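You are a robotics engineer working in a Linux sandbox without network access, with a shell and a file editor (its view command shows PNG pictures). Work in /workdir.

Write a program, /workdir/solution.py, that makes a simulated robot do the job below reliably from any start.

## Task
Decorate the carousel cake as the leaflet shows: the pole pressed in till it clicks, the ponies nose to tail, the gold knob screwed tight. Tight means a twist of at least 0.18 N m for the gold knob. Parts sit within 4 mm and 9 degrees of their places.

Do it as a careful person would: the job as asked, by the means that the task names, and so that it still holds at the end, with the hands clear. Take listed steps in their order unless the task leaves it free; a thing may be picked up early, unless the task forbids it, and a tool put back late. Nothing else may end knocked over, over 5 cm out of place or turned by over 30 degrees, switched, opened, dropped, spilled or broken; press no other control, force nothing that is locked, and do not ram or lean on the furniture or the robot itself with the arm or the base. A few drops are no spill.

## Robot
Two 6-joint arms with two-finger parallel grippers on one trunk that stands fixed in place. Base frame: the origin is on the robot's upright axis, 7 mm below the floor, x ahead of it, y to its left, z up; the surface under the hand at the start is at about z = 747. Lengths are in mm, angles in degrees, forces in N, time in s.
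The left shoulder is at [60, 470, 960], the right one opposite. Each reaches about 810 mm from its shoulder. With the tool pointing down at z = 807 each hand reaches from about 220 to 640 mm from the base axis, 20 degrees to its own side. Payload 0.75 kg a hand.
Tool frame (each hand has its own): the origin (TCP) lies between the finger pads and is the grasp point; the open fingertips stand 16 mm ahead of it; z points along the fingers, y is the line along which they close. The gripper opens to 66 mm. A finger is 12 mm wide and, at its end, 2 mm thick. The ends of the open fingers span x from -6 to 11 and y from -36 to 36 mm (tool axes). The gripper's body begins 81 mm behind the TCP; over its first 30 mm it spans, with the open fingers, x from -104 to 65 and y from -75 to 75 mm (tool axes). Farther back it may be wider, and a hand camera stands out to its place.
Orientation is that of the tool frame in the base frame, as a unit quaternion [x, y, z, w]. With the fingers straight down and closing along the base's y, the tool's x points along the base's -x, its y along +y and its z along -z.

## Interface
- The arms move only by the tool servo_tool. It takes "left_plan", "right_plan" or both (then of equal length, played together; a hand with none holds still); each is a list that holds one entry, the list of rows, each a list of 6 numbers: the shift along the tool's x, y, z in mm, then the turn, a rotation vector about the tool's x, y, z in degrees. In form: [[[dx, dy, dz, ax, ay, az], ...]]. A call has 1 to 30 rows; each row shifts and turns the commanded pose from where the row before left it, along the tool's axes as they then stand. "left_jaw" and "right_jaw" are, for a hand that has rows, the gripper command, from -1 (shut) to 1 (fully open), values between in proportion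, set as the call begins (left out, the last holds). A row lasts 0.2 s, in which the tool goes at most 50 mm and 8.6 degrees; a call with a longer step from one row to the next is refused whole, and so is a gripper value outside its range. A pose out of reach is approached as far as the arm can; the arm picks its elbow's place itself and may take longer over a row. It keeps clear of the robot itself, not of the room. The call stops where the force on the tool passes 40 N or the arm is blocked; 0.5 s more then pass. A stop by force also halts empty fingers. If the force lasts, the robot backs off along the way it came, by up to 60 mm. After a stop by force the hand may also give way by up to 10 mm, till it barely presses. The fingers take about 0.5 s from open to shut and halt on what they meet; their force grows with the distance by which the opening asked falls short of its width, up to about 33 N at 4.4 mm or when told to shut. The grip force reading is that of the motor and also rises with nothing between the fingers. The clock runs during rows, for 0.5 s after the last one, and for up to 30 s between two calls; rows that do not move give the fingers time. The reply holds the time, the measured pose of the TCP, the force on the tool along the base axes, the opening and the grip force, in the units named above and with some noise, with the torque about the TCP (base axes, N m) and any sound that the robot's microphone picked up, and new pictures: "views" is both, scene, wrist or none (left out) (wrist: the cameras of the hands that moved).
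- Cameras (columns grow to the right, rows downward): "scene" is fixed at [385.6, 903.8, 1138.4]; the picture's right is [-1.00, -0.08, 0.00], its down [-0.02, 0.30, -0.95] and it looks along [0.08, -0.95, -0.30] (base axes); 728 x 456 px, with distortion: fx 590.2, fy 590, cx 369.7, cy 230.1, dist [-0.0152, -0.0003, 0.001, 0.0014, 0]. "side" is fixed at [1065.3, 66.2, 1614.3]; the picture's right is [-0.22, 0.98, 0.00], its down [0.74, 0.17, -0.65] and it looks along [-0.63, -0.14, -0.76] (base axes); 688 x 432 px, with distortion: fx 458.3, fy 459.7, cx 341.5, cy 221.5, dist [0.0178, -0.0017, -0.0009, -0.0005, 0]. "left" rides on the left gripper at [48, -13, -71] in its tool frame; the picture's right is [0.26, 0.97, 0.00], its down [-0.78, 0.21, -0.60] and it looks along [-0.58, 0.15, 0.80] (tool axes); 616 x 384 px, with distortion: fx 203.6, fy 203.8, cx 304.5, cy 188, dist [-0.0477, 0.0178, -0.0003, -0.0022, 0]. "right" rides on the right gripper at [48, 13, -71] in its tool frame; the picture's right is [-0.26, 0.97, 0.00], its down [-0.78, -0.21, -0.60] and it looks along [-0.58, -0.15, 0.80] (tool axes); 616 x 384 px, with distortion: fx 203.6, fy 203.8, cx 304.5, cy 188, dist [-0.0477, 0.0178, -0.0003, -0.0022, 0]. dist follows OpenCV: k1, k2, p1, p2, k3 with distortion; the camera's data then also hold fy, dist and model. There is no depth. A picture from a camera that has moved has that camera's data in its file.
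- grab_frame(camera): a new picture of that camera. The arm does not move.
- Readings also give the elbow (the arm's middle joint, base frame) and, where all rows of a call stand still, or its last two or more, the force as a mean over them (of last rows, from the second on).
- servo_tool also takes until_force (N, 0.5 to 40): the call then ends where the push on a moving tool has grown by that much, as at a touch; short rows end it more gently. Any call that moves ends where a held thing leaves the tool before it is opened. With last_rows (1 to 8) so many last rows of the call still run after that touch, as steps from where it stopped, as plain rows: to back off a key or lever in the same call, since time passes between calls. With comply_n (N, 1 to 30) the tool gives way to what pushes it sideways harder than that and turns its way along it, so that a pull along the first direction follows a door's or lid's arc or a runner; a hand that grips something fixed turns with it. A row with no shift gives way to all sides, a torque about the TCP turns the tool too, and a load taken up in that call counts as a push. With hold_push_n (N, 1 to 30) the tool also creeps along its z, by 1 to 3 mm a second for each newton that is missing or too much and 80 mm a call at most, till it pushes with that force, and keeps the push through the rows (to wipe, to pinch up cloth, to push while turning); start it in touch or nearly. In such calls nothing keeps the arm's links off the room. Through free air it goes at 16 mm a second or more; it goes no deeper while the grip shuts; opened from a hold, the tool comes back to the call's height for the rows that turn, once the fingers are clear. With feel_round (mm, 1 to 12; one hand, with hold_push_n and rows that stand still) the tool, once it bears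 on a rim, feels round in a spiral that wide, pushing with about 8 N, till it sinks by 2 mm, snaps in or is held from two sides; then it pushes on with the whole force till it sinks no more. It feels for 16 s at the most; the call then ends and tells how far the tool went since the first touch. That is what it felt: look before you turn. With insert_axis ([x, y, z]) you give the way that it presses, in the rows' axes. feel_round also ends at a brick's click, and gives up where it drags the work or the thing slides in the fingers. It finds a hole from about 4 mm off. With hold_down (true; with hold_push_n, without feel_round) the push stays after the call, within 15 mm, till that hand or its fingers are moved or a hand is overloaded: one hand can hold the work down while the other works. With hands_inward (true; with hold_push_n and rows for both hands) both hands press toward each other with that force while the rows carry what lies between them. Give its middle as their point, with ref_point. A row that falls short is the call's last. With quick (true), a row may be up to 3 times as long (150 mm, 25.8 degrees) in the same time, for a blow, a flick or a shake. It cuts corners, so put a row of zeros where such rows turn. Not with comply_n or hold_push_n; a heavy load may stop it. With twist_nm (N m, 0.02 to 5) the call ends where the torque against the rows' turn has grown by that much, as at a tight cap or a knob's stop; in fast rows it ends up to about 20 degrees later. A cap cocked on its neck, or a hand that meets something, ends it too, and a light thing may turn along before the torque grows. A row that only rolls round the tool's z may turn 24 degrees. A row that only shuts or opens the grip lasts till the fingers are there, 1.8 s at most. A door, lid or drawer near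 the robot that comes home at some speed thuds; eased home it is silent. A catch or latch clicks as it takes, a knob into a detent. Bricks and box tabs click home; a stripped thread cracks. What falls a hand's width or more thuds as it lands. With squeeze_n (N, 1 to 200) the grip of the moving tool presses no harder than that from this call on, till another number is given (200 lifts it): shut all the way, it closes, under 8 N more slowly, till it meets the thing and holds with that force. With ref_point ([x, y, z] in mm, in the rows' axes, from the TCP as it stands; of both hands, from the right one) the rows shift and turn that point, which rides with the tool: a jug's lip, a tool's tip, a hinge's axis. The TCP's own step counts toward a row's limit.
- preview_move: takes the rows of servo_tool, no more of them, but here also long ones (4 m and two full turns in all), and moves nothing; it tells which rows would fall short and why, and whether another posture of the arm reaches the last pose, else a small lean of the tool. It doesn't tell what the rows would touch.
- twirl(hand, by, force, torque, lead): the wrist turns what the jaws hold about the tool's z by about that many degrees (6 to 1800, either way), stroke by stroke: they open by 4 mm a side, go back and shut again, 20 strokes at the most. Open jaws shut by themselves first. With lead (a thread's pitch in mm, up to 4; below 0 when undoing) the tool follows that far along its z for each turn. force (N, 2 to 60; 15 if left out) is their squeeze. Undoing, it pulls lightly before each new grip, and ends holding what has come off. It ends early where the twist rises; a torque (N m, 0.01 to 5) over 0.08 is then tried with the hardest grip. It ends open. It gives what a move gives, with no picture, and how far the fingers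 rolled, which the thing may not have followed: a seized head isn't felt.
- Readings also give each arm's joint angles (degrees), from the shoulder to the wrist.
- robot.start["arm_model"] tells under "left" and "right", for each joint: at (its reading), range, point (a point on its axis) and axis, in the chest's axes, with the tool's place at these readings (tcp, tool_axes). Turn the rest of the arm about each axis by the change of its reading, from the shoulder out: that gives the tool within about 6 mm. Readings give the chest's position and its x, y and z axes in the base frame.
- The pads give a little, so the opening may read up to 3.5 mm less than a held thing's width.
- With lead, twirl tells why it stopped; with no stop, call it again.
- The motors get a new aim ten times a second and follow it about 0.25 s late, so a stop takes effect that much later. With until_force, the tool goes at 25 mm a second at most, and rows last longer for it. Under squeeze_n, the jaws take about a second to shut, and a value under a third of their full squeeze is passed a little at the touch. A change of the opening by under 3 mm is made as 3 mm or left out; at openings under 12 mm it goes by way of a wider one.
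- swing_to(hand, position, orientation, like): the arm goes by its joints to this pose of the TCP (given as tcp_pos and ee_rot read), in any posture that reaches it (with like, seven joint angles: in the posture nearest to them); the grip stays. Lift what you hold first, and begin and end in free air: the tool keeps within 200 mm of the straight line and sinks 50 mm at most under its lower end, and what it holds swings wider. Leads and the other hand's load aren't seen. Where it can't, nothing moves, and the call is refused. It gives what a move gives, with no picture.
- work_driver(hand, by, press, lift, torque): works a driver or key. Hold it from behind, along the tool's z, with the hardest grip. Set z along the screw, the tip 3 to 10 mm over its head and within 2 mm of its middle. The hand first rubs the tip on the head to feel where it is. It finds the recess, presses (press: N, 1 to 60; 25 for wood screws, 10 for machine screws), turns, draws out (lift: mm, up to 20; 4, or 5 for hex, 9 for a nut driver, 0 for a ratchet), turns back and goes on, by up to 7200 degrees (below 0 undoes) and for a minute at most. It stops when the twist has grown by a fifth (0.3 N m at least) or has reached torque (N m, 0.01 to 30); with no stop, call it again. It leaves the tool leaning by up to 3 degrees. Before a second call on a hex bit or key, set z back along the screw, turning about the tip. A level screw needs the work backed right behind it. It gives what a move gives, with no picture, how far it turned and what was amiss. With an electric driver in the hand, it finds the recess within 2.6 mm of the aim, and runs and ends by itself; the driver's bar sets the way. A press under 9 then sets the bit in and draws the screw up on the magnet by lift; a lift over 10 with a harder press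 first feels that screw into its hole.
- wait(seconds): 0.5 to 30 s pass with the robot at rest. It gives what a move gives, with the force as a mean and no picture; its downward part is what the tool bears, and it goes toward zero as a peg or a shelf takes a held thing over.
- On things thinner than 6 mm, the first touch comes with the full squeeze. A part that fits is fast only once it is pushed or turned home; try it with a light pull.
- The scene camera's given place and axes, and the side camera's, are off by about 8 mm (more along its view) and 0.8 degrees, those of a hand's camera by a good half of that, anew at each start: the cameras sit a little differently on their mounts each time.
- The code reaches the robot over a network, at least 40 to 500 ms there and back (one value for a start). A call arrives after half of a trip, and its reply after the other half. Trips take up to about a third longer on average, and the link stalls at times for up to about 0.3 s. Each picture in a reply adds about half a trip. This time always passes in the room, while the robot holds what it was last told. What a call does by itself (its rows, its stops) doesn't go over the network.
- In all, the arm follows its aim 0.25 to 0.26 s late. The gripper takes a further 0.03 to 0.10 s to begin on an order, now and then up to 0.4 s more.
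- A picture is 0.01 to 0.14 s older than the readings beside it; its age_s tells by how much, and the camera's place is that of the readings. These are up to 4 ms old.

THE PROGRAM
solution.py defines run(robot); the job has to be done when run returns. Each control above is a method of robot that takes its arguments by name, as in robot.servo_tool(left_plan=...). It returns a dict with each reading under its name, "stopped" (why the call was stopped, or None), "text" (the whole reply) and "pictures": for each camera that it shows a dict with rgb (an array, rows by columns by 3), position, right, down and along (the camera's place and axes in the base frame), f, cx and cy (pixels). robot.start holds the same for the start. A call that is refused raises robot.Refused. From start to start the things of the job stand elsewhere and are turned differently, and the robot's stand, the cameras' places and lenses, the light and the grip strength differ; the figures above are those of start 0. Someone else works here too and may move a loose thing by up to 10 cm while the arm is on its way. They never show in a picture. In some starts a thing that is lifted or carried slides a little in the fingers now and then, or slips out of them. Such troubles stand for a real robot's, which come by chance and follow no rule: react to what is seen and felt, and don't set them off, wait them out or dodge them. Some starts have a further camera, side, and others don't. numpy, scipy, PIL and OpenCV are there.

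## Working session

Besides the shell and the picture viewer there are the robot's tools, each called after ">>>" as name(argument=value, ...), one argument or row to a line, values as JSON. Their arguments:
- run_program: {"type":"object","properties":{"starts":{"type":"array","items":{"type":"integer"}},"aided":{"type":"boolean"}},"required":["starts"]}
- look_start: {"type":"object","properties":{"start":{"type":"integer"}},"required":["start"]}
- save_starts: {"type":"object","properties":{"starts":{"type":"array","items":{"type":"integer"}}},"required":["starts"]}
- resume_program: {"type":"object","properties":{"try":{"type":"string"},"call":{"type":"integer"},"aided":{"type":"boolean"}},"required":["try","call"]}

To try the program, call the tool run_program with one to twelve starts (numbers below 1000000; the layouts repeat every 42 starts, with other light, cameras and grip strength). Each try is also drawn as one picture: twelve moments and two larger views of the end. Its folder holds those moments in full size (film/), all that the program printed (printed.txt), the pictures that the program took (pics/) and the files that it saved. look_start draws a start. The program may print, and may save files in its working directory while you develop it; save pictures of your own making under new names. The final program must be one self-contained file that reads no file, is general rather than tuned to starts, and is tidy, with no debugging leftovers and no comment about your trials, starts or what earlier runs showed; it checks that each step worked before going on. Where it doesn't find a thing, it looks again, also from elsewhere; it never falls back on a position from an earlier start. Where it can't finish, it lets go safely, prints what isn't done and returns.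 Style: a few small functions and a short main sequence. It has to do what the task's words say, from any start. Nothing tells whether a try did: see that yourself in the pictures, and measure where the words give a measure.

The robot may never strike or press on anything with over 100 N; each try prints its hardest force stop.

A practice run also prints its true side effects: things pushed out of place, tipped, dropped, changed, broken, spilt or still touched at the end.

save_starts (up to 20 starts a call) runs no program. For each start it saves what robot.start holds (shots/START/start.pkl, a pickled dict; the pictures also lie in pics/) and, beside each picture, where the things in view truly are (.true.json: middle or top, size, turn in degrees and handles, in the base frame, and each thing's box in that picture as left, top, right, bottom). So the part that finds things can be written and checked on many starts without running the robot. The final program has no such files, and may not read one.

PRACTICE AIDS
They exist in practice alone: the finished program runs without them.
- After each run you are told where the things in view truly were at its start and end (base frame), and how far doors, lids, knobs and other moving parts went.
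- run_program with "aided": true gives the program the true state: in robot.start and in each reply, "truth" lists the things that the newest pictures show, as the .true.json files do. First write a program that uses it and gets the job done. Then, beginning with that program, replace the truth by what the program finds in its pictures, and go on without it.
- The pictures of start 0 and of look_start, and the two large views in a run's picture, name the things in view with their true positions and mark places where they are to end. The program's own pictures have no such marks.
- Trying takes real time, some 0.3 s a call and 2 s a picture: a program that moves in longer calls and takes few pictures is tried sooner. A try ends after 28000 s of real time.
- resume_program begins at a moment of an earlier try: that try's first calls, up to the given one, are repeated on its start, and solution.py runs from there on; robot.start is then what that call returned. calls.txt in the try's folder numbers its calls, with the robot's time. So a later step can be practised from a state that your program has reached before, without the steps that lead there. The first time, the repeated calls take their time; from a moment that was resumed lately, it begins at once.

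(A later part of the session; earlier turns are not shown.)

>>> run_program(
  starts=[505,508,511,514,517,520,523,526,529,532,540,543],
)

```text
start 505: the program ran to its end; ended at 2042 s after 1010 calls; force stops 0; side effects: none; picture: runs/099_start505/film.png
truly, at the start (base frame, mm): carousel ring cake middle [435.0, -71.0, 783.0], turned -91.0 degrees; carousel deck middle [509.0, 168.0, 746.0], turned 174.0 degrees; carousel barrel middle [286.0, -302.0, 774.0], turned -145.0 degrees; white sugar pony middle [536.0, -268.0, 783.0], turned -82.0 degrees; pink sugar pony middle [492.0, -354.0, 783.0], turned -82.0 degrees; white sugar pony middle [559.0, -423.0, 783.0], turned -82.0 degrees; pink sugar pony middle [547.0, -346.0, 783.0], turned -82.0 degrees; white sugar pony middle [503.0, -431.0, 783.0], turned -82.0 degrees; pink sugar pony middle [481.0, -276.0, 783.0], turned -82.0 degrees; striped canopy middle [329.0, 190.0, 756.0], turned -89.0 degrees; blue flag middle [479.0, 337.0, 769.0], turned -89.0 degrees; pink meringue middle [296.0, -248.0, 752.0], turned -89.0 degrees; yellow meringue middle [346.0, -298.0, 752.0], turned 53.0 degrees; pink meringue middle [383.0, -499.0, 752.0], turned -98.0 degrees; yellow meringue middle [422.0, -303.0, 752.0], turned 35.0 degrees; pink meringue middle [289.0, -379.0, 752.0], turned -118.0 degrees
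truly, at the end (base frame, mm): carousel ring cake middle [408.0, -49.0, 783.0], turned -91.0 degrees; carousel deck middle [407.0, -49.0, 848.0], turned 97.0 degrees; carousel barrel middle [407.0, -49.0, 892.0], turned -35.0 degrees; white sugar pony middle [419.0, -104.0, 883.0], turned 8.0 degrees; pink sugar pony middle [396.0, 6.0, 883.0], turned -173.0 degrees; white sugar pony middle [354.0, -31.0, 883.0], turned -113.0 degrees; pink sugar pony middle [369.0, -84.0, 883.0], turned -53.0 degrees; white sugar pony middle [446.0, -14.0, 883.0], turned 130.0 degrees; pink sugar pony middle [461.0, -67.0, 883.0], turned 65.0 degrees; striped canopy middle [408.0, -48.0, 946.0], turned 140.0 degrees; blue flag middle [407.0, -64.0, 1003.0], turned -92.0 degrees; pink meringue middle [294.0, -94.0, 764.0], turned 21.0 degrees; yellow meringue middle [519.0, -99.0, 764.0], turned 60.0 degrees; pink meringue middle [452.0, -164.0, 764.0], turned 140.0 degrees; yellow meringue middle [457.0, 64.0, 764.0], turned 63.0 degrees; pink meringue middle [523.0, -4.0, 764.0], turned -173.0 degrees
The cake is decorated.

start 508: the program ran to its end; ended at 1752 s after 1069 calls; force stops 0; side effects: none; picture: runs/099_start508/film.png
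truly, at the start (base frame, mm): carousel ring cake middle [466.0, -148.0, 775.0], turned -94.0 degrees; carousel deck middle [583.0, 98.0, 739.0], turned -12.0 degrees; carousel barrel middle [406.0, -403.0, 766.0], turned 40.0 degrees; white sugar pony middle [556.0, -353.0, 775.0], turned -92.0 degrees; pink sugar pony middle [498.0, -429.0, 775.0], turned -92.0 degrees; white sugar pony middle [552.0, -509.0, 775.0], turned -92.0 degrees; pink sugar pony middle [554.0, -431.0, 775.0], turned -92.0 degrees; white sugar pony middle [496.0, -507.0, 775.0], turned -92.0 degrees; pink sugar pony middle [500.0, -351.0, 775.0], turned -92.0 degrees; striped canopy middle [335.0, 140.0, 749.0], turned -92.0 degrees; blue flag middle [636.0, 237.0, 762.0], turned -109.0 degrees; pink meringue middle [286.0, -633.0, 745.0], turned 7.0 degrees; yellow meringue middle [436.0, -486.0, 745.0], turned 43.0 degrees; pink meringue middle [718.0, -505.0, 745.0], turned 154.0 degrees; yellow meringue middle [384.0, -478.0, 745.0], turned -172.0 degrees; pink meringue middle [343.0, -320.0, 745.0], turned -71.0 degrees
truly, at the end (base frame, mm): carousel ring cake middle [441.0, -128.0, 775.0], turned -94.0 degrees; carousel deck middle [441.0, -128.0, 841.0], turned -92.0 degrees; carousel barrel middle [441.0, -128.0, 885.0], turned 52.0 degrees; white sugar pony middle [444.0, -179.0, 876.0], turned -1.0 degrees; pink sugar pony middle [438.0, -71.0, 876.0], turned 174.0 degrees; white sugar pony middle [399.0, -103.0, 876.0], turned -117.0 degrees; pink sugar pony middle [398.0, -157.0, 876.0], turned -63.0 degrees; white sugar pony middle [484.0, -99.0, 876.0], turned 119.0 degrees; pink sugar pony middle [491.0, -153.0, 876.0], turned 59.0 degrees; striped canopy middle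 [441.0, -127.0, 938.0], turned -47.0 degrees; blue flag middle [441.0, -143.0, 996.0], turned -91.0 degrees; pink meringue middle [558.0, -89.0, 757.0], turned 18.0 degrees; yellow meringue middle [496.0, -17.0, 757.0], turned 139.0 degrees; pink meringue middle [403.0, -11.0, 757.0], turned 113.0 degrees; yellow meringue middle [386.0, -238.0, 757.0], turned 179.0 degrees; pink meringue middle [325.0, -167.0, 757.0], turned 18.0 degrees
The cake is decorated.

start 511: the program ran to its end; ended at 2161 s after 1164 calls; force stops 0; side effects: none; picture: runs/099_start511/film.png
truly, at the start (base frame, mm): carousel ring cake middle [468.0, -72.0, 775.0], turned -91.0 degrees; carousel deck middle [496.0, 183.0, 739.0], turned -76.0 degrees; carousel barrel middle [412.0, -391.0, 766.0], turned -57.0 degrees; white sugar pony middle [543.0, -287.0, 775.0], turned -84.0 degrees; pink sugar pony middle [495.0, -371.0, 775.0], turned -84.0 degrees; white sugar pony middle [559.0, -443.0, 775.0], turned -84.0 degrees; pink sugar pony middle [551.0, -365.0, 775.0], turned -84.0 degrees; white sugar pony middle [503.0, -448.0, 775.0], turned -84.0 degrees; pink sugar pony middle [488.0, -293.0, 775.0], turned -84.0 degrees; striped canopy middle [296.0, 185.0, 748.0], turned -86.0 degrees; blue flag middle [421.0, 304.0, 762.0], turned -93.0 degrees; pink meringue middle [347.0, -261.0, 745.0], turned -161.0 degrees; yellow meringue middle [276.0, -129.0, 745.0], turned -5.0 degrees; pink meringue middle [528.0, -550.0, 745.0], turned -118.0 degrees; yellow meringue middle [308.0, -430.0, 745.0], turned 88.0 degrees; pink meringue middle [463.0, -573.0, 745.0], turned 33.0 degrees
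truly, at the end (base frame, mm): carousel ring cake middle [438.0, -48.0, 775.0], turned -91.0 degrees; carousel deck middle [437.0, -47.0, 841.0], turned -136.0 degrees; carousel barrel middle [438.0, -47.0, 884.0], turned 57.0 degrees; white sugar pony middle [452.0, -104.0, 876.0], turned 13.0 degrees; pink sugar pony middle [419.0, 7.0, 876.0], turned -167.0 degrees; white sugar pony middle [389.0, -29.0, 876.0], turned -102.0 degrees; pink sugar pony middle [400.0, -90.0, 876.0], turned -45.0 degrees; white sugar pony middle [475.0, -5.0, 876.0], turned 132.0 degrees; pink sugar pony middle [492.0, -58.0, 876.0], turned 71.0 degrees; striped canopy middle [438.0, -48.0, 938.0], turned 15.0 degrees; blue flag middle [437.0, -63.0, 995.0], turned -92.0 degrees; pink meringue middle [323.0, -93.0, 757.0], turned -52.0 degrees; yellow meringue middle [389.0, -160.0, 757.0], turned -135.0 degrees; pink meringue middle [392.0, 66.0, 757.0], turned 77.0 degrees; yellow meringue middle [486.0, 65.0, 757.0], turned 71.0 degrees; pink meringue middle [482.0, -161.0, 757.0], turned -83.0 degrees
Looking again: the pink meringue is not where it should be.
The cake is decorated.

start 514: the program ran to its end; ended at 1801 s after 1101 calls; force stops 0; side effects: none; picture: runs/099_start514/film.png
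truly, at the start (base frame, mm): carousel ring cake middle [488.0, -115.0, 789.0], turned -91.0 degrees; carousel deck middle [573.0, 129.0, 753.0], turned -83.0 degrees; carousel barrel middle [547.0, -573.0, 780.0], turned 26.0 degrees; white sugar pony middle [561.0, -325.0, 789.0], turned -89.0 degrees; pink sugar pony middle [507.0, -404.0, 789.0], turned -89.0 degrees; white sugar pony middle [565.0, -481.0, 789.0], turned -89.0 degrees; pink sugar pony middle [563.0, -403.0, 789.0], turned -89.0 degrees; white sugar pony middle [509.0, -482.0, 789.0], turned -89.0 degrees; pink sugar pony middle [505.0, -326.0, 789.0], turned -89.0 degrees; striped canopy middle [360.0, 173.0, 762.0], turned -82.0 degrees; blue flag middle [669.0, 274.0, 776.0], turned -86.0 degrees; pink meringue middle [359.0, -337.0, 759.0], turned 86.0 degrees; yellow meringue middle [324.0, -391.0, 759.0], turned -77.0 degrees; pink meringue middle [624.0, -413.0, 759.0], turned -58.0 degrees; yellow meringue middle [297.0, -527.0, 759.0], turned -161.0 degrees; pink meringue middle [405.0, -581.0, 759.0], turned 163.0 degrees
truly, at the end (base frame, mm): carousel ring cake middle [456.0, -91.0, 789.0], turned -93.0 degrees; carousel deck middle [457.0, -91.0, 855.0], turned -136.0 degrees; carousel barrel middle [456.0, -91.0, 898.0], turned 54.0 degrees; white sugar pony middle [475.0, -144.0, 890.0], turned 13.0 degrees; pink sugar pony middle [442.0, -34.0, 890.0], turned -166.0 degrees; white sugar pony middle [409.0, -78.0, 890.0], turned -104.0 degrees; pink sugar pony middle [423.0, -130.0, 890.0], turned -43.0 degrees; white sugar pony middle [498.0, -49.0, 890.0], turned 133.0 degrees; pink sugar pony middle [512.0, -101.0, 890.0], turned 68.0 degrees; striped canopy middle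 [456.0, -91.0, 952.0], turned 147.0 degrees; blue flag middle [457.0, -106.0, 1010.0], turned -90.0 degrees; pink meringue middle [341.0, -133.0, 771.0], turned -25.0 degrees; yellow meringue middle [568.0, -144.0, 771.0], turned 163.0 degrees; pink meringue middle [414.0, 24.0, 771.0], turned 13.0 degrees; yellow meringue middle [345.0, -39.0, 771.0], turned -65.0 degrees; pink meringue middle [497.0, -206.0, 771.0], turned 40.0 degrees
The cake is decorated.

start 517: the program ran to its end; ended at 1864 s after 945 calls; force stops 0; side effects: none; picture: runs/099_start517/film.png
truly, at the start (base frame, mm): carousel ring cake middle [437.0, -162.0, 779.0], turned 179.0 degrees; carousel deck middle [533.0, 91.0, 743.0], turned -100.0 degrees; carousel barrel middle [242.0, -639.0, 770.0], turned -21.0 degrees; white sugar pony middle [499.0, -385.0, 779.0], turned -95.0 degrees; pink sugar pony middle [437.0, -458.0, 779.0], turned -95.0 degrees; white sugar pony middle [487.0, -541.0, 779.0], turned -95.0 degrees; pink sugar pony middle [493.0, -463.0, 779.0], turned -95.0 degrees; white sugar pony middle [431.0, -536.0, 779.0], turned -95.0 degrees; pink sugar pony middle [444.0, -380.0, 779.0], turned -95.0 degrees; striped canopy middle [296.0, 87.0, 752.0], turned -89.0 degrees; blue flag middle [647.0, 204.0, 766.0], turned -92.0 degrees; pink meringue middle [266.0, -47.0, 749.0], turned 99.0 degrees; yellow meringue middle [271.0, -434.0, 749.0], turned 130.0 degrees; pink meringue middle [340.0, -562.0, 749.0], turned 17.0 degrees; yellow meringue middle [352.0, -433.0, 749.0], turned -128.0 degrees; pink meringue middle [366.0, -492.0, 749.0], turned -146.0 degrees
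truly, at the end (base frame, mm): carousel ring cake middle [415.0, -135.0, 779.0], turned 179.0 degrees; carousel deck middle [415.0, -135.0, 845.0], turned -73.0 degrees; carousel barrel middle [415.0, -135.0, 888.0], turned -170.0 degrees; white sugar pony middle [433.0, -191.0, 880.0], turned 17.0 degrees; pink sugar pony middle [395.0, -87.0, 880.0], turned -164.0 degrees; white sugar pony middle [364.0, -128.0, 880.0], turned -101.0 degrees; pink sugar pony middle [384.0, -176.0, 880.0], turned -45.0 degrees; white sugar pony middle [448.0, -98.0, 880.0], turned 138.0 degrees; pink sugar pony middle [473.0, -147.0, 880.0], turned 75.0 degrees; striped canopy middle [415.0, -134.0, 942.0], turned -164.0 degrees; blue flag middle [414.0, -149.0, 1000.0], turned -90.0 degrees; pink meringue middle [302.0, -179.0, 761.0], turned -23.0 degrees; yellow meringue middle [367.0, -246.0, 761.0], turned -32.0 degrees; pink meringue middle [370.0, -21.0, 761.0], turned 88.0 degrees; yellow meringue middle [528.0, -184.0, 761.0], turned 126.0 degrees; pink meringue middle [529.0, -90.0, 761.0], turned -85.0 degrees
The cake is decorated.

start 520: the program ran to its end; ended at 2281 s after 1098 calls; force stops 0; side effects: none; picture: runs/099_start520/film.png
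truly, at the start (base frame, mm): carousel ring cake middle [414.0, 40.0, 785.0], turned -88.0 degrees; carousel deck middle [498.0, 305.0, 749.0], turned -98.0 degrees; carousel barrel middle [370.0, -416.0, 776.0], turned -12.0 degrees; white sugar pony middle [497.0, -160.0, 785.0], turned -85.0 degrees; pink sugar pony middle [448.0, -242.0, 785.0], turned -85.0 degrees; white sugar pony middle [510.0, -316.0, 785.0], turned -85.0 degrees; pink sugar pony middle [503.0, -238.0, 785.0], turned -85.0 degrees; white sugar pony middle [454.0, -320.0, 785.0], turned -85.0 degrees; pink sugar pony middle [441.0, -165.0, 785.0], turned -85.0 degrees; striped canopy middle [294.0, 295.0, 758.0], turned -68.0 degrees; blue flag middle [516.0, 467.0, 772.0], turned -64.0 degrees; pink meringue middle [310.0, -187.0, 755.0], turned -13.0 degrees; yellow meringue middle [288.0, -238.0, 755.0], turned 35.0 degrees; pink meringue middle [492.0, -412.0, 755.0], turned 0.0 degrees; yellow meringue middle [634.0, -270.0, 755.0], turned 90.0 degrees; pink meringue middle [369.0, -210.0, 755.0], turned 30.0 degrees
truly, at the end (base frame, mm): carousel ring cake middle [382.0, 28.0, 785.0], turned -90.0 degrees; carousel deck middle [382.0, 28.0, 851.0], turned 43.0 degrees; carousel barrel middle [382.0, 28.0, 894.0], turned 111.0 degrees; white sugar pony middle [399.0, -26.0, 886.0], turned 11.0 degrees; pink sugar pony middle [368.0, 85.0, 886.0], turned -169.0 degrees; white sugar pony middle [326.0, 45.0, 886.0], turned -104.0 degrees; pink sugar pony middle [344.0, -14.0, 886.0], turned -49.0 degrees; white sugar pony middle [420.0, 70.0, 886.0], turned 131.0 degrees; pink sugar pony middle [433.0, 17.0, 886.0], turned 71.0 degrees; striped canopy middle [382.0, 28.0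, 948.0], turned 12.0 degrees; blue flag middle [383.0, 13.0, 1005.0], turned -87.0 degrees; pink meringue middle [269.0, -19.0, 767.0], turned -153.0 degrees; yellow meringue middle [336.0, -84.0, 767.0], turned -62.0 degrees; pink meringue middle [334.0, 140.0, 767.0], turned 154.0 degrees; yellow meringue middle [268.0, 74.0, 767.0], turned 54.0 degrees; pink meringue middle [495.0, 76.0, 767.0], turned -30.0 degrees
The cake is decorated.

start 523: the program ran to its end; ended at 2234 s after 1059 calls; force stops 0; side effects: none; picture: runs/099_start523/film.png
truly, at the start (base frame, mm): carousel ring cake middle [429.0, -101.0, 781.0], turned -92.0 degrees; carousel deck middle [529.0, 144.0, 744.0], turned -84.0 degrees; carousel barrel middle [420.0, -284.0, 772.0], turned 30.0 degrees; white sugar pony middle [542.0, -307.0, 781.0], turned -93.0 degrees; pink sugar pony middle [483.0, -382.0, 781.0], turned -93.0 degrees; white sugar pony middle [535.0, -463.0, 781.0], turned -93.0 degrees; pink sugar pony middle [538.0, -385.0, 781.0], turned -93.0 degrees; white sugar pony middle [479.0, -460.0, 781.0], turned -93.0 degrees; pink sugar pony middle [486.0, -304.0, 781.0], turned -93.0 degrees; striped canopy middle [339.0, 200.0, 754.0], turned -91.0 degrees; blue flag middle [572.0, 296.0, 768.0], turned -114.0 degrees; pink meringue middle [295.0, -516.0, 750.0], turned 71.0 degrees; yellow meringue middle [301.0, -287.0, 750.0], turned 110.0 degrees; pink meringue middle [252.0, -191.0, 750.0], turned 67.0 degrees; yellow meringue middle [418.0, -420.0, 750.0], turned -99.0 degrees; pink meringue middle [428.0, -576.0, 750.0], turned 175.0 degrees
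truly, at the end (base frame, mm): carousel ring cake middle [406.0, -77.0, 781.0], turned -93.0 degrees; carousel deck middle [406.0, -77.0, 847.0], turned -141.0 degrees; carousel barrel middle [406.0, -77.0, 890.0], turned 53.0 degrees; white sugar pony middle [418.0, -127.0, 882.0], turned 8.0 degrees; pink sugar pony middle [393.0, -27.0, 882.0], turned -172.0 degrees; white sugar pony middle [356.0, -63.0, 882.0], turned -109.0 degrees; pink sugar pony middle [369.0, -113.0, 882.0], turned -52.0 degrees; white sugar pony middle [443.0, -46.0, 882.0], turned 131.0 degrees; pink sugar pony middle [460.0, -93.0, 882.0], turned 68.0 degrees; striped canopy middle [406.0, -76.0, 944.0], turned -34.0 degrees; blue flag middle [406.0, -91.0, 1001.0], turned -91.0 degrees; pink meringue middle [447.0, -192.0, 762.0], turned -49.0 degrees; yellow meringue middle [354.0, -188.0, 762.0], turned -102.0 degrees; pink meringue middle [290.0, -118.0, 762.0], turned -70.0 degrees; yellow meringue middle [517.0, -129.0, 762.0], turned -25.0 degrees; pink meringue middle [363.0, 38.0, 762.0], turned 141.0 degrees
The cake is decorated.

start 526: the program ran to its end; ended at 1784 s after 1040 calls; force stops 0; side effects: none; picture: runs/099_start526/film.png
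truly, at the start (base frame, mm): carousel ring cake middle [489.0, -128.0, 778.0], turned -89.0 degrees; carousel deck middle [552.0, 119.0, 742.0], turned -80.0 degrees; carousel barrel middle [434.0, -485.0, 769.0], turned 117.0 degrees; white sugar pony middle [617.0, -337.0, 778.0], turned -100.0 degrees; pink sugar pony middle [548.0, -404.0, 778.0], turned -100.0 degrees; white sugar pony middle [589.0, -491.0, 778.0], turned -100.0 degrees; pink sugar pony middle [603.0, -414.0, 778.0], turned -100.0 degrees; white sugar pony middle [534.0, -481.0, 778.0], turned -100.0 degrees; pink sugar pony middle [562.0, -327.0, 778.0], turned -100.0 degrees; striped canopy middle [352.0, 168.0, 751.0], turned -86.0 degrees; blue flag middle [570.0, 253.0, 765.0], turned -86.0 degrees; pink meringue middle [352.0, -406.0, 748.0], turned 88.0 degrees; yellow meringue middle [325.0, -304.0, 748.0], turned -17.0 degrees; pink meringue middle [460.0, -328.0, 748.0], turned 18.0 degrees; yellow meringue middle [389.0, -310.0, 748.0], turned 60.0 degrees; pink meringue middle [270.0, -509.0, 748.0], turned -47.0 degrees
truly, at the end (base frame, mm): carousel ring cake middle [461.0, -105.0, 778.0], turned -91.0 degrees; carousel deck middle [460.0, -104.0, 844.0], turned -137.0 degrees; carousel barrel middle [460.0, -105.0, 887.0], turned 53.0 degrees; white sugar pony middle [477.0, -153.0, 879.0], turned 10.0 degrees; pink sugar pony middle [446.0, -48.0, 879.0], turned -167.0 degrees; white sugar pony middle [412.0, -86.0, 879.0], turned -103.0 degrees; pink sugar pony middle [425.0, -138.0, 879.0], turned -44.0 degrees; white sugar pony middle [503.0, -64.0, 879.0], turned 131.0 degrees; pink sugar pony middle [516.0, -116.0, 879.0], turned 72.0 degrees; striped canopy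 middle [460.0, -104.0, 941.0], turned 149.0 degrees; blue flag middle [460.0, -120.0, 998.0], turned -92.0 degrees; pink meringue middle [575.0, -60.0, 760.0], turned 67.0 degrees; yellow meringue middle [411.0, -217.0, 760.0], turned -85.0 degrees; pink meringue middle [346.0, -149.0, 760.0], turned 127.0 degrees; yellow meringue middle [573.0, -155.0, 760.0], turned 66.0 degrees; pink meringue middle [505.0, -220.0, 760.0], turned 171.0 degrees
The cake is decorated.

start 529: the program ran to its end; ended at 2161 s after 1295 calls; force stops 0; side effects: none; picture: runs/099_start529/film.png
truly, at the start (base frame, mm): carousel ring cake middle [499.0, 18.0, 795.0], turned -98.0 degrees; carousel deck middle [585.0, 308.0, 758.0], turned -94.0 degrees; carousel barrel middle [418.0, -325.0, 786.0], turned 144.0 degrees; white sugar pony middle [554.0, -188.0, 795.0], turned -93.0 degrees; pink sugar pony middle [494.0, -263.0, 795.0], turned -93.0 degrees; white sugar pony middle [545.0, -344.0, 795.0], turned -93.0 degrees; pink sugar pony middle [550.0, -266.0, 795.0], turned -93.0 degrees; white sugar pony middle [489.0, -341.0, 795.0], turned -93.0 degrees; pink sugar pony middle [498.0, -185.0, 795.0], turned -93.0 degrees; striped canopy middle [385.0, 349.0, 768.0], turned -97.0 degrees; blue flag middle [660.0, 423.0, 781.0], turned -101.0 degrees; pink meringue middle [417.0, -246.0, 764.0], turned -63.0 degrees; yellow meringue middle [341.0, -378.0, 764.0], turned 116.0 degrees; pink meringue middle [628.0, -196.0, 764.0], turned 137.0 degrees; yellow meringue middle [309.0, -197.0, 764.0], turned -134.0 degrees; pink meringue middle [435.0, -415.0, 764.0], turned -143.0 degrees
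truly, at the end (base frame, mm): carousel ring cake middle [468.0, 13.0, 795.0], turned -107.0 degrees; carousel deck middle [468.0, 14.0, 860.0], turned 139.0 degrees; carousel barrel middle [468.0, 14.0, 904.0], turned -91.0 degrees; white sugar pony middle [454.0, -41.0, 896.0], turned -12.0 degrees; pink sugar pony middle [483.0, 68.0, 896.0], turned 171.0 degrees; white sugar pony middle [431.0, 45.0, 895.0], turned -127.0 degrees; pink sugar pony middle [421.0, -8.0, 895.0], turned -69.0 degrees; white sugar pony middle [520.0, 36.0, 895.0], turned 106.0 degrees; pink sugar pony middle [506.0, -18.0, 895.0], turned 50.0 degrees; striped canopy middle [468.0, 13.0, 958.0], turned 79.0 degrees; blue flag middle [652.0, 427.0, 781.0], turned -144.0 degrees; pink meringue middle [589.0, 26.0, 776.0], turned 83.0 degrees; yellow meringue middle [545.0, 108.0, 776.0], turned -104.0 degrees; pink meringue middle [479.0, -109.0, 776.0], turned 157.0 degrees; yellow meringue middle [390.0, -82.0, 776.0], turned 111.0 degrees; pink meringue middle [456.0, 134.0, 776.0], turned 73.0 degrees
Looking again: the cake is not where it should be.
Looking again: the cake is not where it should be.
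Stopped: no hand can bring the flag to its place. Not done: set flag, fill rings

start 532: the program ran to its end; ended at 2197 s after 1280 calls; force stops 0; side effects: none; picture: runs/099_start532/film.png
truly, at the start (base frame, mm): carousel ring cake middle [525.0, -13.0, 785.0], turned -92.0 degrees; carousel deck middle [603.0, 234.0, 748.0], turned -80.0 degrees; carousel barrel middle [484.0, -489.0, 776.0], turned -6.0 degrees; white sugar pony middle [616.0, -223.0, 785.0], turned -86.0 degrees; pink sugar pony middle [566.0, -305.0, 785.0], turned -86.0 degrees; white sugar pony middle [627.0, -379.0, 785.0], turned -86.0 degrees; pink sugar pony middle [622.0, -301.0, 785.0], turned -86.0 degrees; white sugar pony middle [571.0, -383.0, 785.0], turned -86.0 degrees; pink sugar pony middle [560.0, -227.0, 785.0], turned -86.0 degrees; striped canopy middle [414.0, 248.0, 758.0], turned -86.0 degrees; blue flag middle [584.0, 369.0, 771.0], turned -86.0 degrees; pink meringue middle [697.0, -152.0, 754.0], turned 28.0 degrees; yellow meringue middle [542.0, -468.0, 754.0], turned -161.0 degrees; pink meringue middle [367.0, -230.0, 754.0], turned 71.0 degrees; yellow meringue middle [342.0, -166.0, 754.0], turned 12.0 degrees; pink meringue middle [433.0, -237.0, 754.0], turned -118.0 degrees
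truly, at the end (base frame, mm): carousel ring cake middle [483.0, -11.0, 785.0], turned -92.0 degrees; carousel deck middle [483.0, -11.0, 850.0], turned -146.0 degrees; carousel barrel middle [483.0, -11.0, 894.0], turned -86.0 degrees; white sugar pony middle [492.0, -62.0, 886.0], turned 4.0 degrees; pink sugar pony middle [478.0, 48.0, 886.0], turned -176.0 degrees; white sugar pony middle [439.0, 10.0, 886.0], turned -112.0 degrees; pink sugar pony middle [443.0, -44.0, 886.0], turned -56.0 degrees; white sugar pony middle [527.0, 25.0, 886.0], turned 126.0 degrees; pink sugar pony middle [532.0, -29.0, 886.0], turned 67.0 degrees; striped canopy middle [483.0, -11.0, 948.0], turned 97.0 degrees; blue flag middle [482.0, -26.0, 1005.0], turned -92.0 degrees; pink meringue middle [525.0, -125.0, 766.0], turned 102.0 degrees; yellow meringue middle [371.0, 39.0, 766.0], turned -35.0 degrees; pink meringue middle [368.0, -54.0, 766.0], turned -76.0 degrees; yellow meringue middle [431.0, -122.0, 766.0], turned -85.0 degrees; pink meringue middle [598.0, 33.0, 766.0], turned -55.0 degrees
The cake is decorated.

start 540: the program ran to its end; ended at 1979 s after 1253 calls; force stops 0; side effects: none; picture: runs/099_start540/film.png
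truly, at the start (base frame, mm): carousel ring cake middle [517.0, -47.0, 787.0], turned -95.0 degrees; carousel deck middle [614.0, 201.0, 750.0], turned -85.0 degrees; carousel barrel middle [403.0, -558.0, 778.0], turned -155.0 degrees; white sugar pony middle [585.0, -290.0, 787.0], turned -93.0 degrees; pink sugar pony middle [526.0, -365.0, 787.0], turned -93.0 degrees; white sugar pony middle [578.0, -446.0, 787.0], turned -93.0 degrees; pink sugar pony middle [582.0, -368.0, 787.0], turned -93.0 degrees; white sugar pony middle [522.0, -443.0, 787.0], turned -93.0 degrees; pink sugar pony middle [529.0, -287.0, 787.0], turned -93.0 degrees; striped canopy middle [404.0, 233.0, 760.0], turned -94.0 degrees; blue flag middle [744.0, 320.0, 774.0], turned -100.0 degrees; pink meringue middle [453.0, -383.0, 756.0], turned -99.0 degrees; yellow meringue middle [389.0, -232.0, 756.0], turned -72.0 degrees; pink meringue middle [294.0, -375.0, 756.0], turned -135.0 degrees; yellow meringue middle [324.0, -216.0, 756.0], turned 89.0 degrees; pink meringue middle [473.0, -238.0, 756.0], turned 110.0 degrees
truly, at the end (base frame, mm): carousel ring cake middle [490.0, -28.0, 787.0], turned -95.0 degrees; carousel deck middle [491.0, -27.0, 853.0], turned -71.0 degrees; carousel barrel middle [491.0, -27.0, 896.0], turned 145.0 degrees; white sugar pony middle [513.0, -79.0, 888.0], turned 17.0 degrees; pink sugar pony middle [471.0, 29.0, 888.0], turned -166.0 degrees; white sugar pony middle [441.0, -13.0, 888.0], turned -97.0 degrees; pink sugar pony middle [457.0, -73.0, 888.0], turned -42.0 degrees; white sugar pony middle [524.0, 19.0, 888.0], turned 135.0 degrees; pink sugar pony middle [547.0, -33.0, 888.0], turned 79.0 degrees; striped canopy middle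 [491.0, -28.0, 950.0], turned 96.0 degrees; blue flag middle [734.0, 327.0, 773.0], turned -158.0 degrees; pink meringue middle [526.0, -145.0, 768.0], turned 111.0 degrees; yellow meringue middle [548.0, 81.0, 768.0], turned 138.0 degrees; pink meringue middle [608.0, 9.0, 768.0], turned 77.0 degrees; yellow meringue middle [599.0, -85.0, 768.0], turned 47.0 degrees; pink meringue middle [373.0, -63.0, 768.0], turned 165.0 degrees
Stopped: no hand can bring the flag to its place. Not done: set flag, fill rings

start 543: the program ran to its end; ended at 2469 s after 1248 calls; force stops 0; side effects: none; picture: runs/099_start543/film.png
truly, at the start (base frame, mm): carousel ring cake middle [519.0, -49.0, 782.0], turned -88.0 degrees; carousel deck middle [594.0, 205.0, 745.0], turned -177.0 degrees; carousel barrel middle [412.0, -408.0, 773.0], turned 80.0 degrees; white sugar pony middle [656.0, -243.0, 782.0], turned -91.0 degrees; pink sugar pony middle [598.0, -320.0, 782.0], turned -91.0 degrees; white sugar pony middle [653.0, -399.0, 782.0], turned -91.0 degrees; pink sugar pony middle [654.0, -321.0, 782.0], turned -91.0 degrees; white sugar pony middle [597.0, -398.0, 782.0], turned -91.0 degrees; pink sugar pony middle [600.0, -242.0, 782.0], turned -91.0 degrees; striped canopy middle [411.0, 197.0, 755.0], turned -99.0 degrees; blue flag middle [713.0, 359.0, 768.0], turned -57.0 degrees; pink meringue middle [520.0, -416.0, 751.0], turned 90.0 degrees; yellow meringue middle [334.0, -361.0, 751.0], turned 112.0 degrees; pink meringue middle [496.0, -231.0, 751.0], turned 137.0 degrees; yellow meringue middle [334.0, -145.0, 751.0], turned -34.0 degrees; pink meringue middle [335.0, -84.0, 751.0], turned -37.0 degrees
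truly, at the end (base frame, mm): carousel ring cake middle [481.0, -27.0, 782.0], turned -100.0 degrees; carousel deck middle [481.0, -27.0, 847.0], turned -144.0 degrees; carousel barrel middle [481.0, -27.0, 891.0], turned -163.0 degrees; white sugar pony middle [492.0, -78.0, 883.0], turned 6.0 degrees; pink sugar pony middle [479.0, 25.0, 883.0], turned -178.0 degrees; white sugar pony middle [436.0, -8.0, 883.0], turned -111.0 degrees; pink sugar pony middle [439.0, -64.0, 883.0], turned -55.0 degrees; white sugar pony middle [528.0, 8.0, 883.0], turned 122.0 degrees; pink sugar pony middle [535.0, -45.0, 883.0], turned 69.0 degrees; striped canopy middle [481.0, -27.0, 945.0], turned -40.0 degrees; blue flag middle [477.0, -42.0, 1002.0], turned -104.0 degrees; pink meringue middle [456.0, 93.0, 763.0], turned 117.0 degrees; yellow meringue middle [584.0, -94.0, 763.0], turned 0.0 degrees; pink meringue middle [506.0, -147.0, 763.0], turned 140.0 degrees; yellow meringue middle [414.0, -130.0, 763.0], turned -139.0 degrees; pink meringue middle [361.0, -53.0, 763.0], turned 12.0 degrees
The cake is decorated.
```

```bash
cd /workdir && cat src/j_job.py
```

```text
# ---------------------------------------------------------------- the job

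PITCH, TIGHT, SHORT_STROKE = 1.5, 0.25, 24


def spans(scene, points):
    """The level distances of the points from the two shoulders."""
    return np.array([norm((points - arm.stand[:3, 3])[..., :2], axis=-1) for arm in scene.arms])


def best_way(scene, cost):
    """The way from the cake to the free place where the cost is least."""
    cake = scene[CAKE]
    ways = np.mgrid[-170:171:5, -80:81:5, 0:1].reshape(3, -1).T
    others = KDTree(scene.cloud(cake, *scene.on(cake))[:, :2])
    room = np.min([others.query((cake.place + share * ways)[:, :2])[0] for share in (0.25, 0.5, 0.75, 1)], axis=0) - 142
    efforts = norm(ways * [0.1, 0.3, 0], axis=1)
    return ways[np.argmin(cost(cake.place + ways) + 20 * np.maximum(14 - room, 0) + efforts)]


def socket_grip(scene, way):
    """The arm and the grip to slide the cake that way: one finger before its socket and one behind."""
    cake = scene[CAKE]
    start = upright(cake.place, atan2(way[1], way[0]))
    costs = np.array([own_costs(CAKE, arm) + place_costs(scene, arm, cake, start, 25)
                      + place_costs(scene, arm, cake, shift(*way) @ start, 25) for arm in scene.arms])
    costs[..., AZIMUTHS % 180 != 90] = np.inf
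    if costs.min() > HOPELESS:
        raise Trouble("no hand can slide the cake")
    number, *index = np.unravel_index(costs.argmin(), costs.shape)
    return scene.arms[number], inv(cake.pose) @ start @ grips_on(CAKE)[tuple(index)] @ shift(z=11)


def slide_cake(scene, way):
    """Slide the cake, its socket caged loosely between the fingers, which keep clear of the sponge."""
    cake, ahead = scene[CAKE], unit(way)
    arm, grip = socket_grip(scene, way)
    try:
        reach_for(scene, arm, cake, grip)
        arm.send([STILL], **arm.jaw(CAKE.width + 6))
        for length, push in ((3, 2), (norm(way) + 3, 5)):
            arm.glide(shift(*length * ahead) @ cake.pose @ grip, 4, push=push, toward=ahead)
        arm.glide(shift(*-3 * ahead) @ arm.tool, push=0.1)
        scene.move(cake, shift(*(arm.tool - cake.pose @ grip)[:2, 3]) @ cake.pose)
    finally:
        release(arm, cake)
    arm.glide(shift(z=100) @ arm.tool)
    if not scene.locate(cake, [scene.look(arm)], [4, 4, 0.5, 0, 0, 3]):
        raise Trouble("the cake did not slide")


def place_cake(scene, cost):
    """Slide the cake to where the cost is least: in short legs, since the socket creeps along the fingers."""
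    look_round(scene)
    for _ in range(6):
        way = best_way(scene, cost)
        if norm(way) > 15:
            with looking_again(scene):
                slide_cake(scene, way / np.ceil(norm(way) / 60))


def empty_rings(scene, rings=range(8)):
    cake = scene[CAKE]
    return [ring for ring in rings if not any(thing.done and norm(thing.place - apply(cake.pose, RINGS[ring])) < 20
                                              for thing in scene.on(cake))]


def fill_rings(scene, rings=range(8)):
    """Fill those of the rings that are empty. Meringues may change hands in the two nearest rings."""
    cake = scene[CAKE]
    for ring in empty_rings(scene, rings):
        relays = [shift(*RINGS[relay]) for relay in empty_rings(scene, {2, 3} - {ring})]
        loose = [thing for thing in scene.things if thing.kind is MERINGUES[ring % 2] and not thing.done]
        meringue = min(loose, key=lambda thing: norm(thing.place - cake.place + [200, 0, 0]))
        bring(scene, meringue, cake, shift(*RINGS[ring]), relays)


def set_meringues(scene):
    """Fill the rings. For the far ones the cake is drawn nearer, and then pushed back."""
    home = scene[CAKE].place
    leeway = np.clip(spans(scene, home).max() - 750, 34, 41)

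    def out_of_reach(places):
        return sum(np.maximum(spans(scene, places + RINGS[ring]).min(0), 570) for ring in (0, 7))

    def out_of_place(places):
        return spans(scene, places).max(0) + 100 * np.maximum(norm(places - home, axis=1) - leeway, 0)

    for _ in range(3):
        fill_rings(scene, (4, 5))
        place_cake(scene, out_of_reach)
        fill_rings(scene, (0, 7, 1, 6))
        place_cake(scene, out_of_place)
        fill_rings(scene, (2, 3))
        look_round(scene)
        if not empty_rings(scene) and norm(scene[CAKE].place - home) < 47:
            return
    raise Trouble("a meringue or the cake is out of its place")


def press_home(arm):
    """Press the held pole down, harder and harder, till it clicks."""
    start = arm.tool
    for push in range(6, 40, 4):
        if "snap" not in arm.heard:
            arm.glide(shift(z=(arm.tool - start)[2, 3]) @ start, push=push)
    arm.follow([arm.joints], push=0.1)


def set_pole(scene):
    for _ in range(3):
        bring(scene, scene[POLE], scene[CAKE], shift(z=68), fasten=press_home)
        if any("snap" in arm.heard for arm in scene.arms):
            scene[POLE].pose = scene[CAKE].pose @ shift(z=68)
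            return
    raise Trouble("the pole did not click")


def set_deck(scene):
    bring(scene, scene[DECK], scene[POLE], shift(z=34))
    scene[DECK].pose = scene[DECK].pose_like(scene[POLE].pose)


def set_barrel(scene):
    bring(scene, scene[BARREL], scene[POLE], shift(z=50))


def set_ponies(scene):
    """Fill the sockets, the farthest from the rack first, so that ponies can change hands in the nearer ones."""
    deck = scene[DECK]
    order = list(np.argsort(-norm(apply(deck.pose, SOCKETS) - scene[RACK].place + [200, 0, 0], axis=1)))
    while order:
        socket = order.pop(0)
        loose = [thing for thing in scene.things if thing.kind is PONIES[socket % 2] and not thing.done]
        pony = min(loose, key=lambda thing: spans(scene, thing.place).min())
        bring(scene, pony, deck, PONY_SEATS[socket], [PONY_SEATS[relay] for relay in order[-3:]])


def line_up_ponies(scene):
    """See the ponies from all round, and straighten those that have turned in their sockets."""
    deck = scene[DECK]
    look_round(scene)
    for pony in scene.on(deck):
        seat = PONY_SEATS[norm(apply(deck.pose, SOCKETS) - pony.place, axis=1).argmin()]
        if abs(pony.turn_to(deck.pose @ seat)) > 2.5:
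            bring(scene, pony, deck, seat)


def set_canopy(scene):
    bring(scene, scene[CANOPY], scene[POLE], upright(122 * UP, 7.5))


def longest_stroke(scene, knob):
    """The arm, the grip and the angle of the longest clockwise turn that a hand can give the knob.

    Its elbow and its wrist stay well bent all the way.
    """
    costs = np.array([own_costs(KNOB, arm) + place_costs(scene, arm, knob, knob.pose, 10) for arm in scene.arms])
    bent = np.array([arm.solve(knob.pose @ grips_on(KNOB))[..., [2, 4]].min(-1) > 31 for arm in scene.arms])
    steps = np.cumprod([np.roll(bent & (costs < 3.5), step, -1) for step in range(len(AZIMUTHS))], axis=0).sum(0)
    if steps.max() < 2:
        raise Trouble("no hand can turn the knob")
    number, *index = np.unravel_index(steps.argmax(), steps.shape)
    return scene.arms[number], grips_on(KNOB)[tuple(index)], (steps.max() - 1) * TURN_STEP


def canopy_turn(scene, arm):
    """How far the canopy has turned clockwise since it was last seen."""
    canopy, before = scene[CANOPY], scene[CANOPY].pose
    scene.locate(canopy, [scene.look(arm)], [1.5, 1.5, 0.5, 0.3, 0.3, 5])
    return (canopy.turn_to(before) + 10) % CANOPY.period - 10


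def wind(scene, arm, grip, angle):
    """Wind the knob down by up to that angle. True once it is seated and drags the carousel along."""
    knob, seated = scene[KNOB], scene[CANOPY].height + 35.2
    reach_for(scene, arm, knob, grip)
    pose = knob.pose = upright(knob.place)
    grasp(arm, knob)
    dragged = canopy_turn(scene, arm)
    while angle > 5:
        part = min(angle, np.clip((knob.height - seated) / PITCH * 360, SHORT_STROKE, 55))
        swivel(arm, pose, -part, 2 if part <= SHORT_STROKE else 4, push=1.5, twist_nm=TIGHT)
        pose, angle = pose @ turn("z", -part), angle - part
        knob.height = max(knob.height - PITCH * part / 360, seated)
        dragged += canopy_turn(scene, arm)
        if arm.reply["stopped"] or dragged > 2:
            return norm(knob.place - scene[CANOPY].place) < 38
    return False


def grasp_anew(arm, knob, tool):
    """Open the fingers, take the tool to that pose and shut them on the knob. Gives the opening."""
    arm.follow([arm.joints] * 2, **arm.jaw(KNOB.width + SPARE))
    arm.glide(tool)
    arm.settle(tool, 1, PAD)
    grasp(arm, knob)
    return arm.opening


def grasp_flats(arm, knob, grip):
    """Grip the knob where the fingers shut farthest: on two of its eight flats, round which they cannot slip."""
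    angles = np.array([-7.5, -22.5, -37.5])
    widths = np.array([grasp_anew(arm, knob, tool) for tool in knob.pose @ turn("z", angles) @ grip])
    flats = atan2(-widths @ sin(8 * angles), -widths @ cos(8 * angles)) / 8 % -45
    grasp_anew(arm, knob, knob.pose @ turn("z", flats) @ grip)


def twist(scene, arm, grip, angle):
    """Turn the seated knob faster than the pole can slip round. True if a new turn then stops on its torque."""
    knob, grip = scene[KNOB], turn("z", (95 - angle) / 2) @ grip
    reach_for(scene, arm, knob, grip)
    knob.pose = upright(knob.place)
    grasp_flats(arm, knob, grip)
    swivel(arm, knob.pose, -38, 7.7, push=12)
    arm.follow([arm.joints], push=0.1)
    grasp_anew(arm, knob, arm.tool @ arm.grip @ turn("z", 3) @ inv(arm.grip))
    swivel(arm, knob.pose, -15, 7.7, push=1.5, twist_nm=TIGHT)
    return bool(arm.reply["stopped"])


def turn_knob(scene, stroke):
    """Give the knob one such stroke and let go. True if the stroke reached its aim."""
    knob = scene[KNOB]
    knob.pose = upright(knob.place)
    arm, grip, angle = longest_stroke(scene, knob)
    with looking_again(scene):
        try:
            return stroke(scene, arm, grip, angle)
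        finally:
            release(arm, knob)
    return False


def screw_knob(scene):
    bring(scene, scene[KNOB], scene[CANOPY], shift(z=41))
    if not any(turn_knob(scene, wind) for _ in range(30)):
        raise Trouble("the knob does not go down")


def tighten_knob(scene):
    if not any(turn_knob(scene, twist) for _ in range(4)):
        print("The knob may not be tight.")


def swing_pennant(scene):
    """If no hand can well take the flag along its pennant, swing that round by shutting the fingers on it."""
    flag, swings = scene[FLAG], wrap(AZIMUTHS)
    costs = by_yaw([[place_costs(scene, arm, flag, flag.pose, 25, spun=True)] for arm in scene.arms])[:, 0]
    costs += np.array([own_costs(FLAG, arm).ravel() for arm in scene.arms])[:, None]
    costs += np.where(abs(swings) > 60, np.inf, 3 * (swings != 0) + abs(swings) / 60)[:, None]
    number, yaw, grip = np.unravel_index(costs.argmin(), costs.shape)
    if yaw:
        arm, swing = scene.arms[number], turn("z", swings[yaw])
        try:
            reach_for(scene, arm, flag, swing @ grips_on(FLAG).reshape(-1, 4, 4)[grip], 50)
            grasp(arm, flag)
            flag.pose = flag.pose @ swing
        finally:
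            release(arm, flag)
        check(scene, flag, [scene.look(arm)])


def set_flag(scene):
    """Set the flag, and turn it till a look from all round shows it pointing as in the leaflet."""
    knob, flag, seat = scene[KNOB], scene[FLAG], upright(13.5 * UP, -90)
    for _ in range(2):
        with looking_again(scene):
            swing_pennant(scene)
    for slack in (4, 5, 6, 8):
        knob.pose = upright(knob.place, yaw_of(scene[CAKE].pose))
        bring(scene, flag, knob, seat)
        look_round(scene)
        if abs(flag.turn_to(scene[CAKE].pose @ seat)) < slack:
            return
    raise Trouble("the flag points the wrong way")


def find_parts(scene):
    if search(scene, survey(scene.arms)):
        look_round(scene)


def run(robot):
    scene = Scene([Arm(robot, "left", 1), Arm(robot, "right", -1)])
    steps = [find_parts, set_meringues, set_pole, set_deck, set_barrel, set_ponies, line_up_ponies, set_canopy,
             screw_knob, tighten_knob, set_flag, fill_rings]
    try:
        while steps:
            steps[0](scene)
            steps.pop(0)
        print("The cake is decorated.")
    except (Trouble, robot.Refused) as trouble:
        print(f"Stopped: {trouble}. Not done:", ", ".join(step.__name__.replace("_", " ") for step in steps))
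    for arm in scene.arms:
        with suppress(Trouble, robot.Refused):
            park(scene, arm)
```

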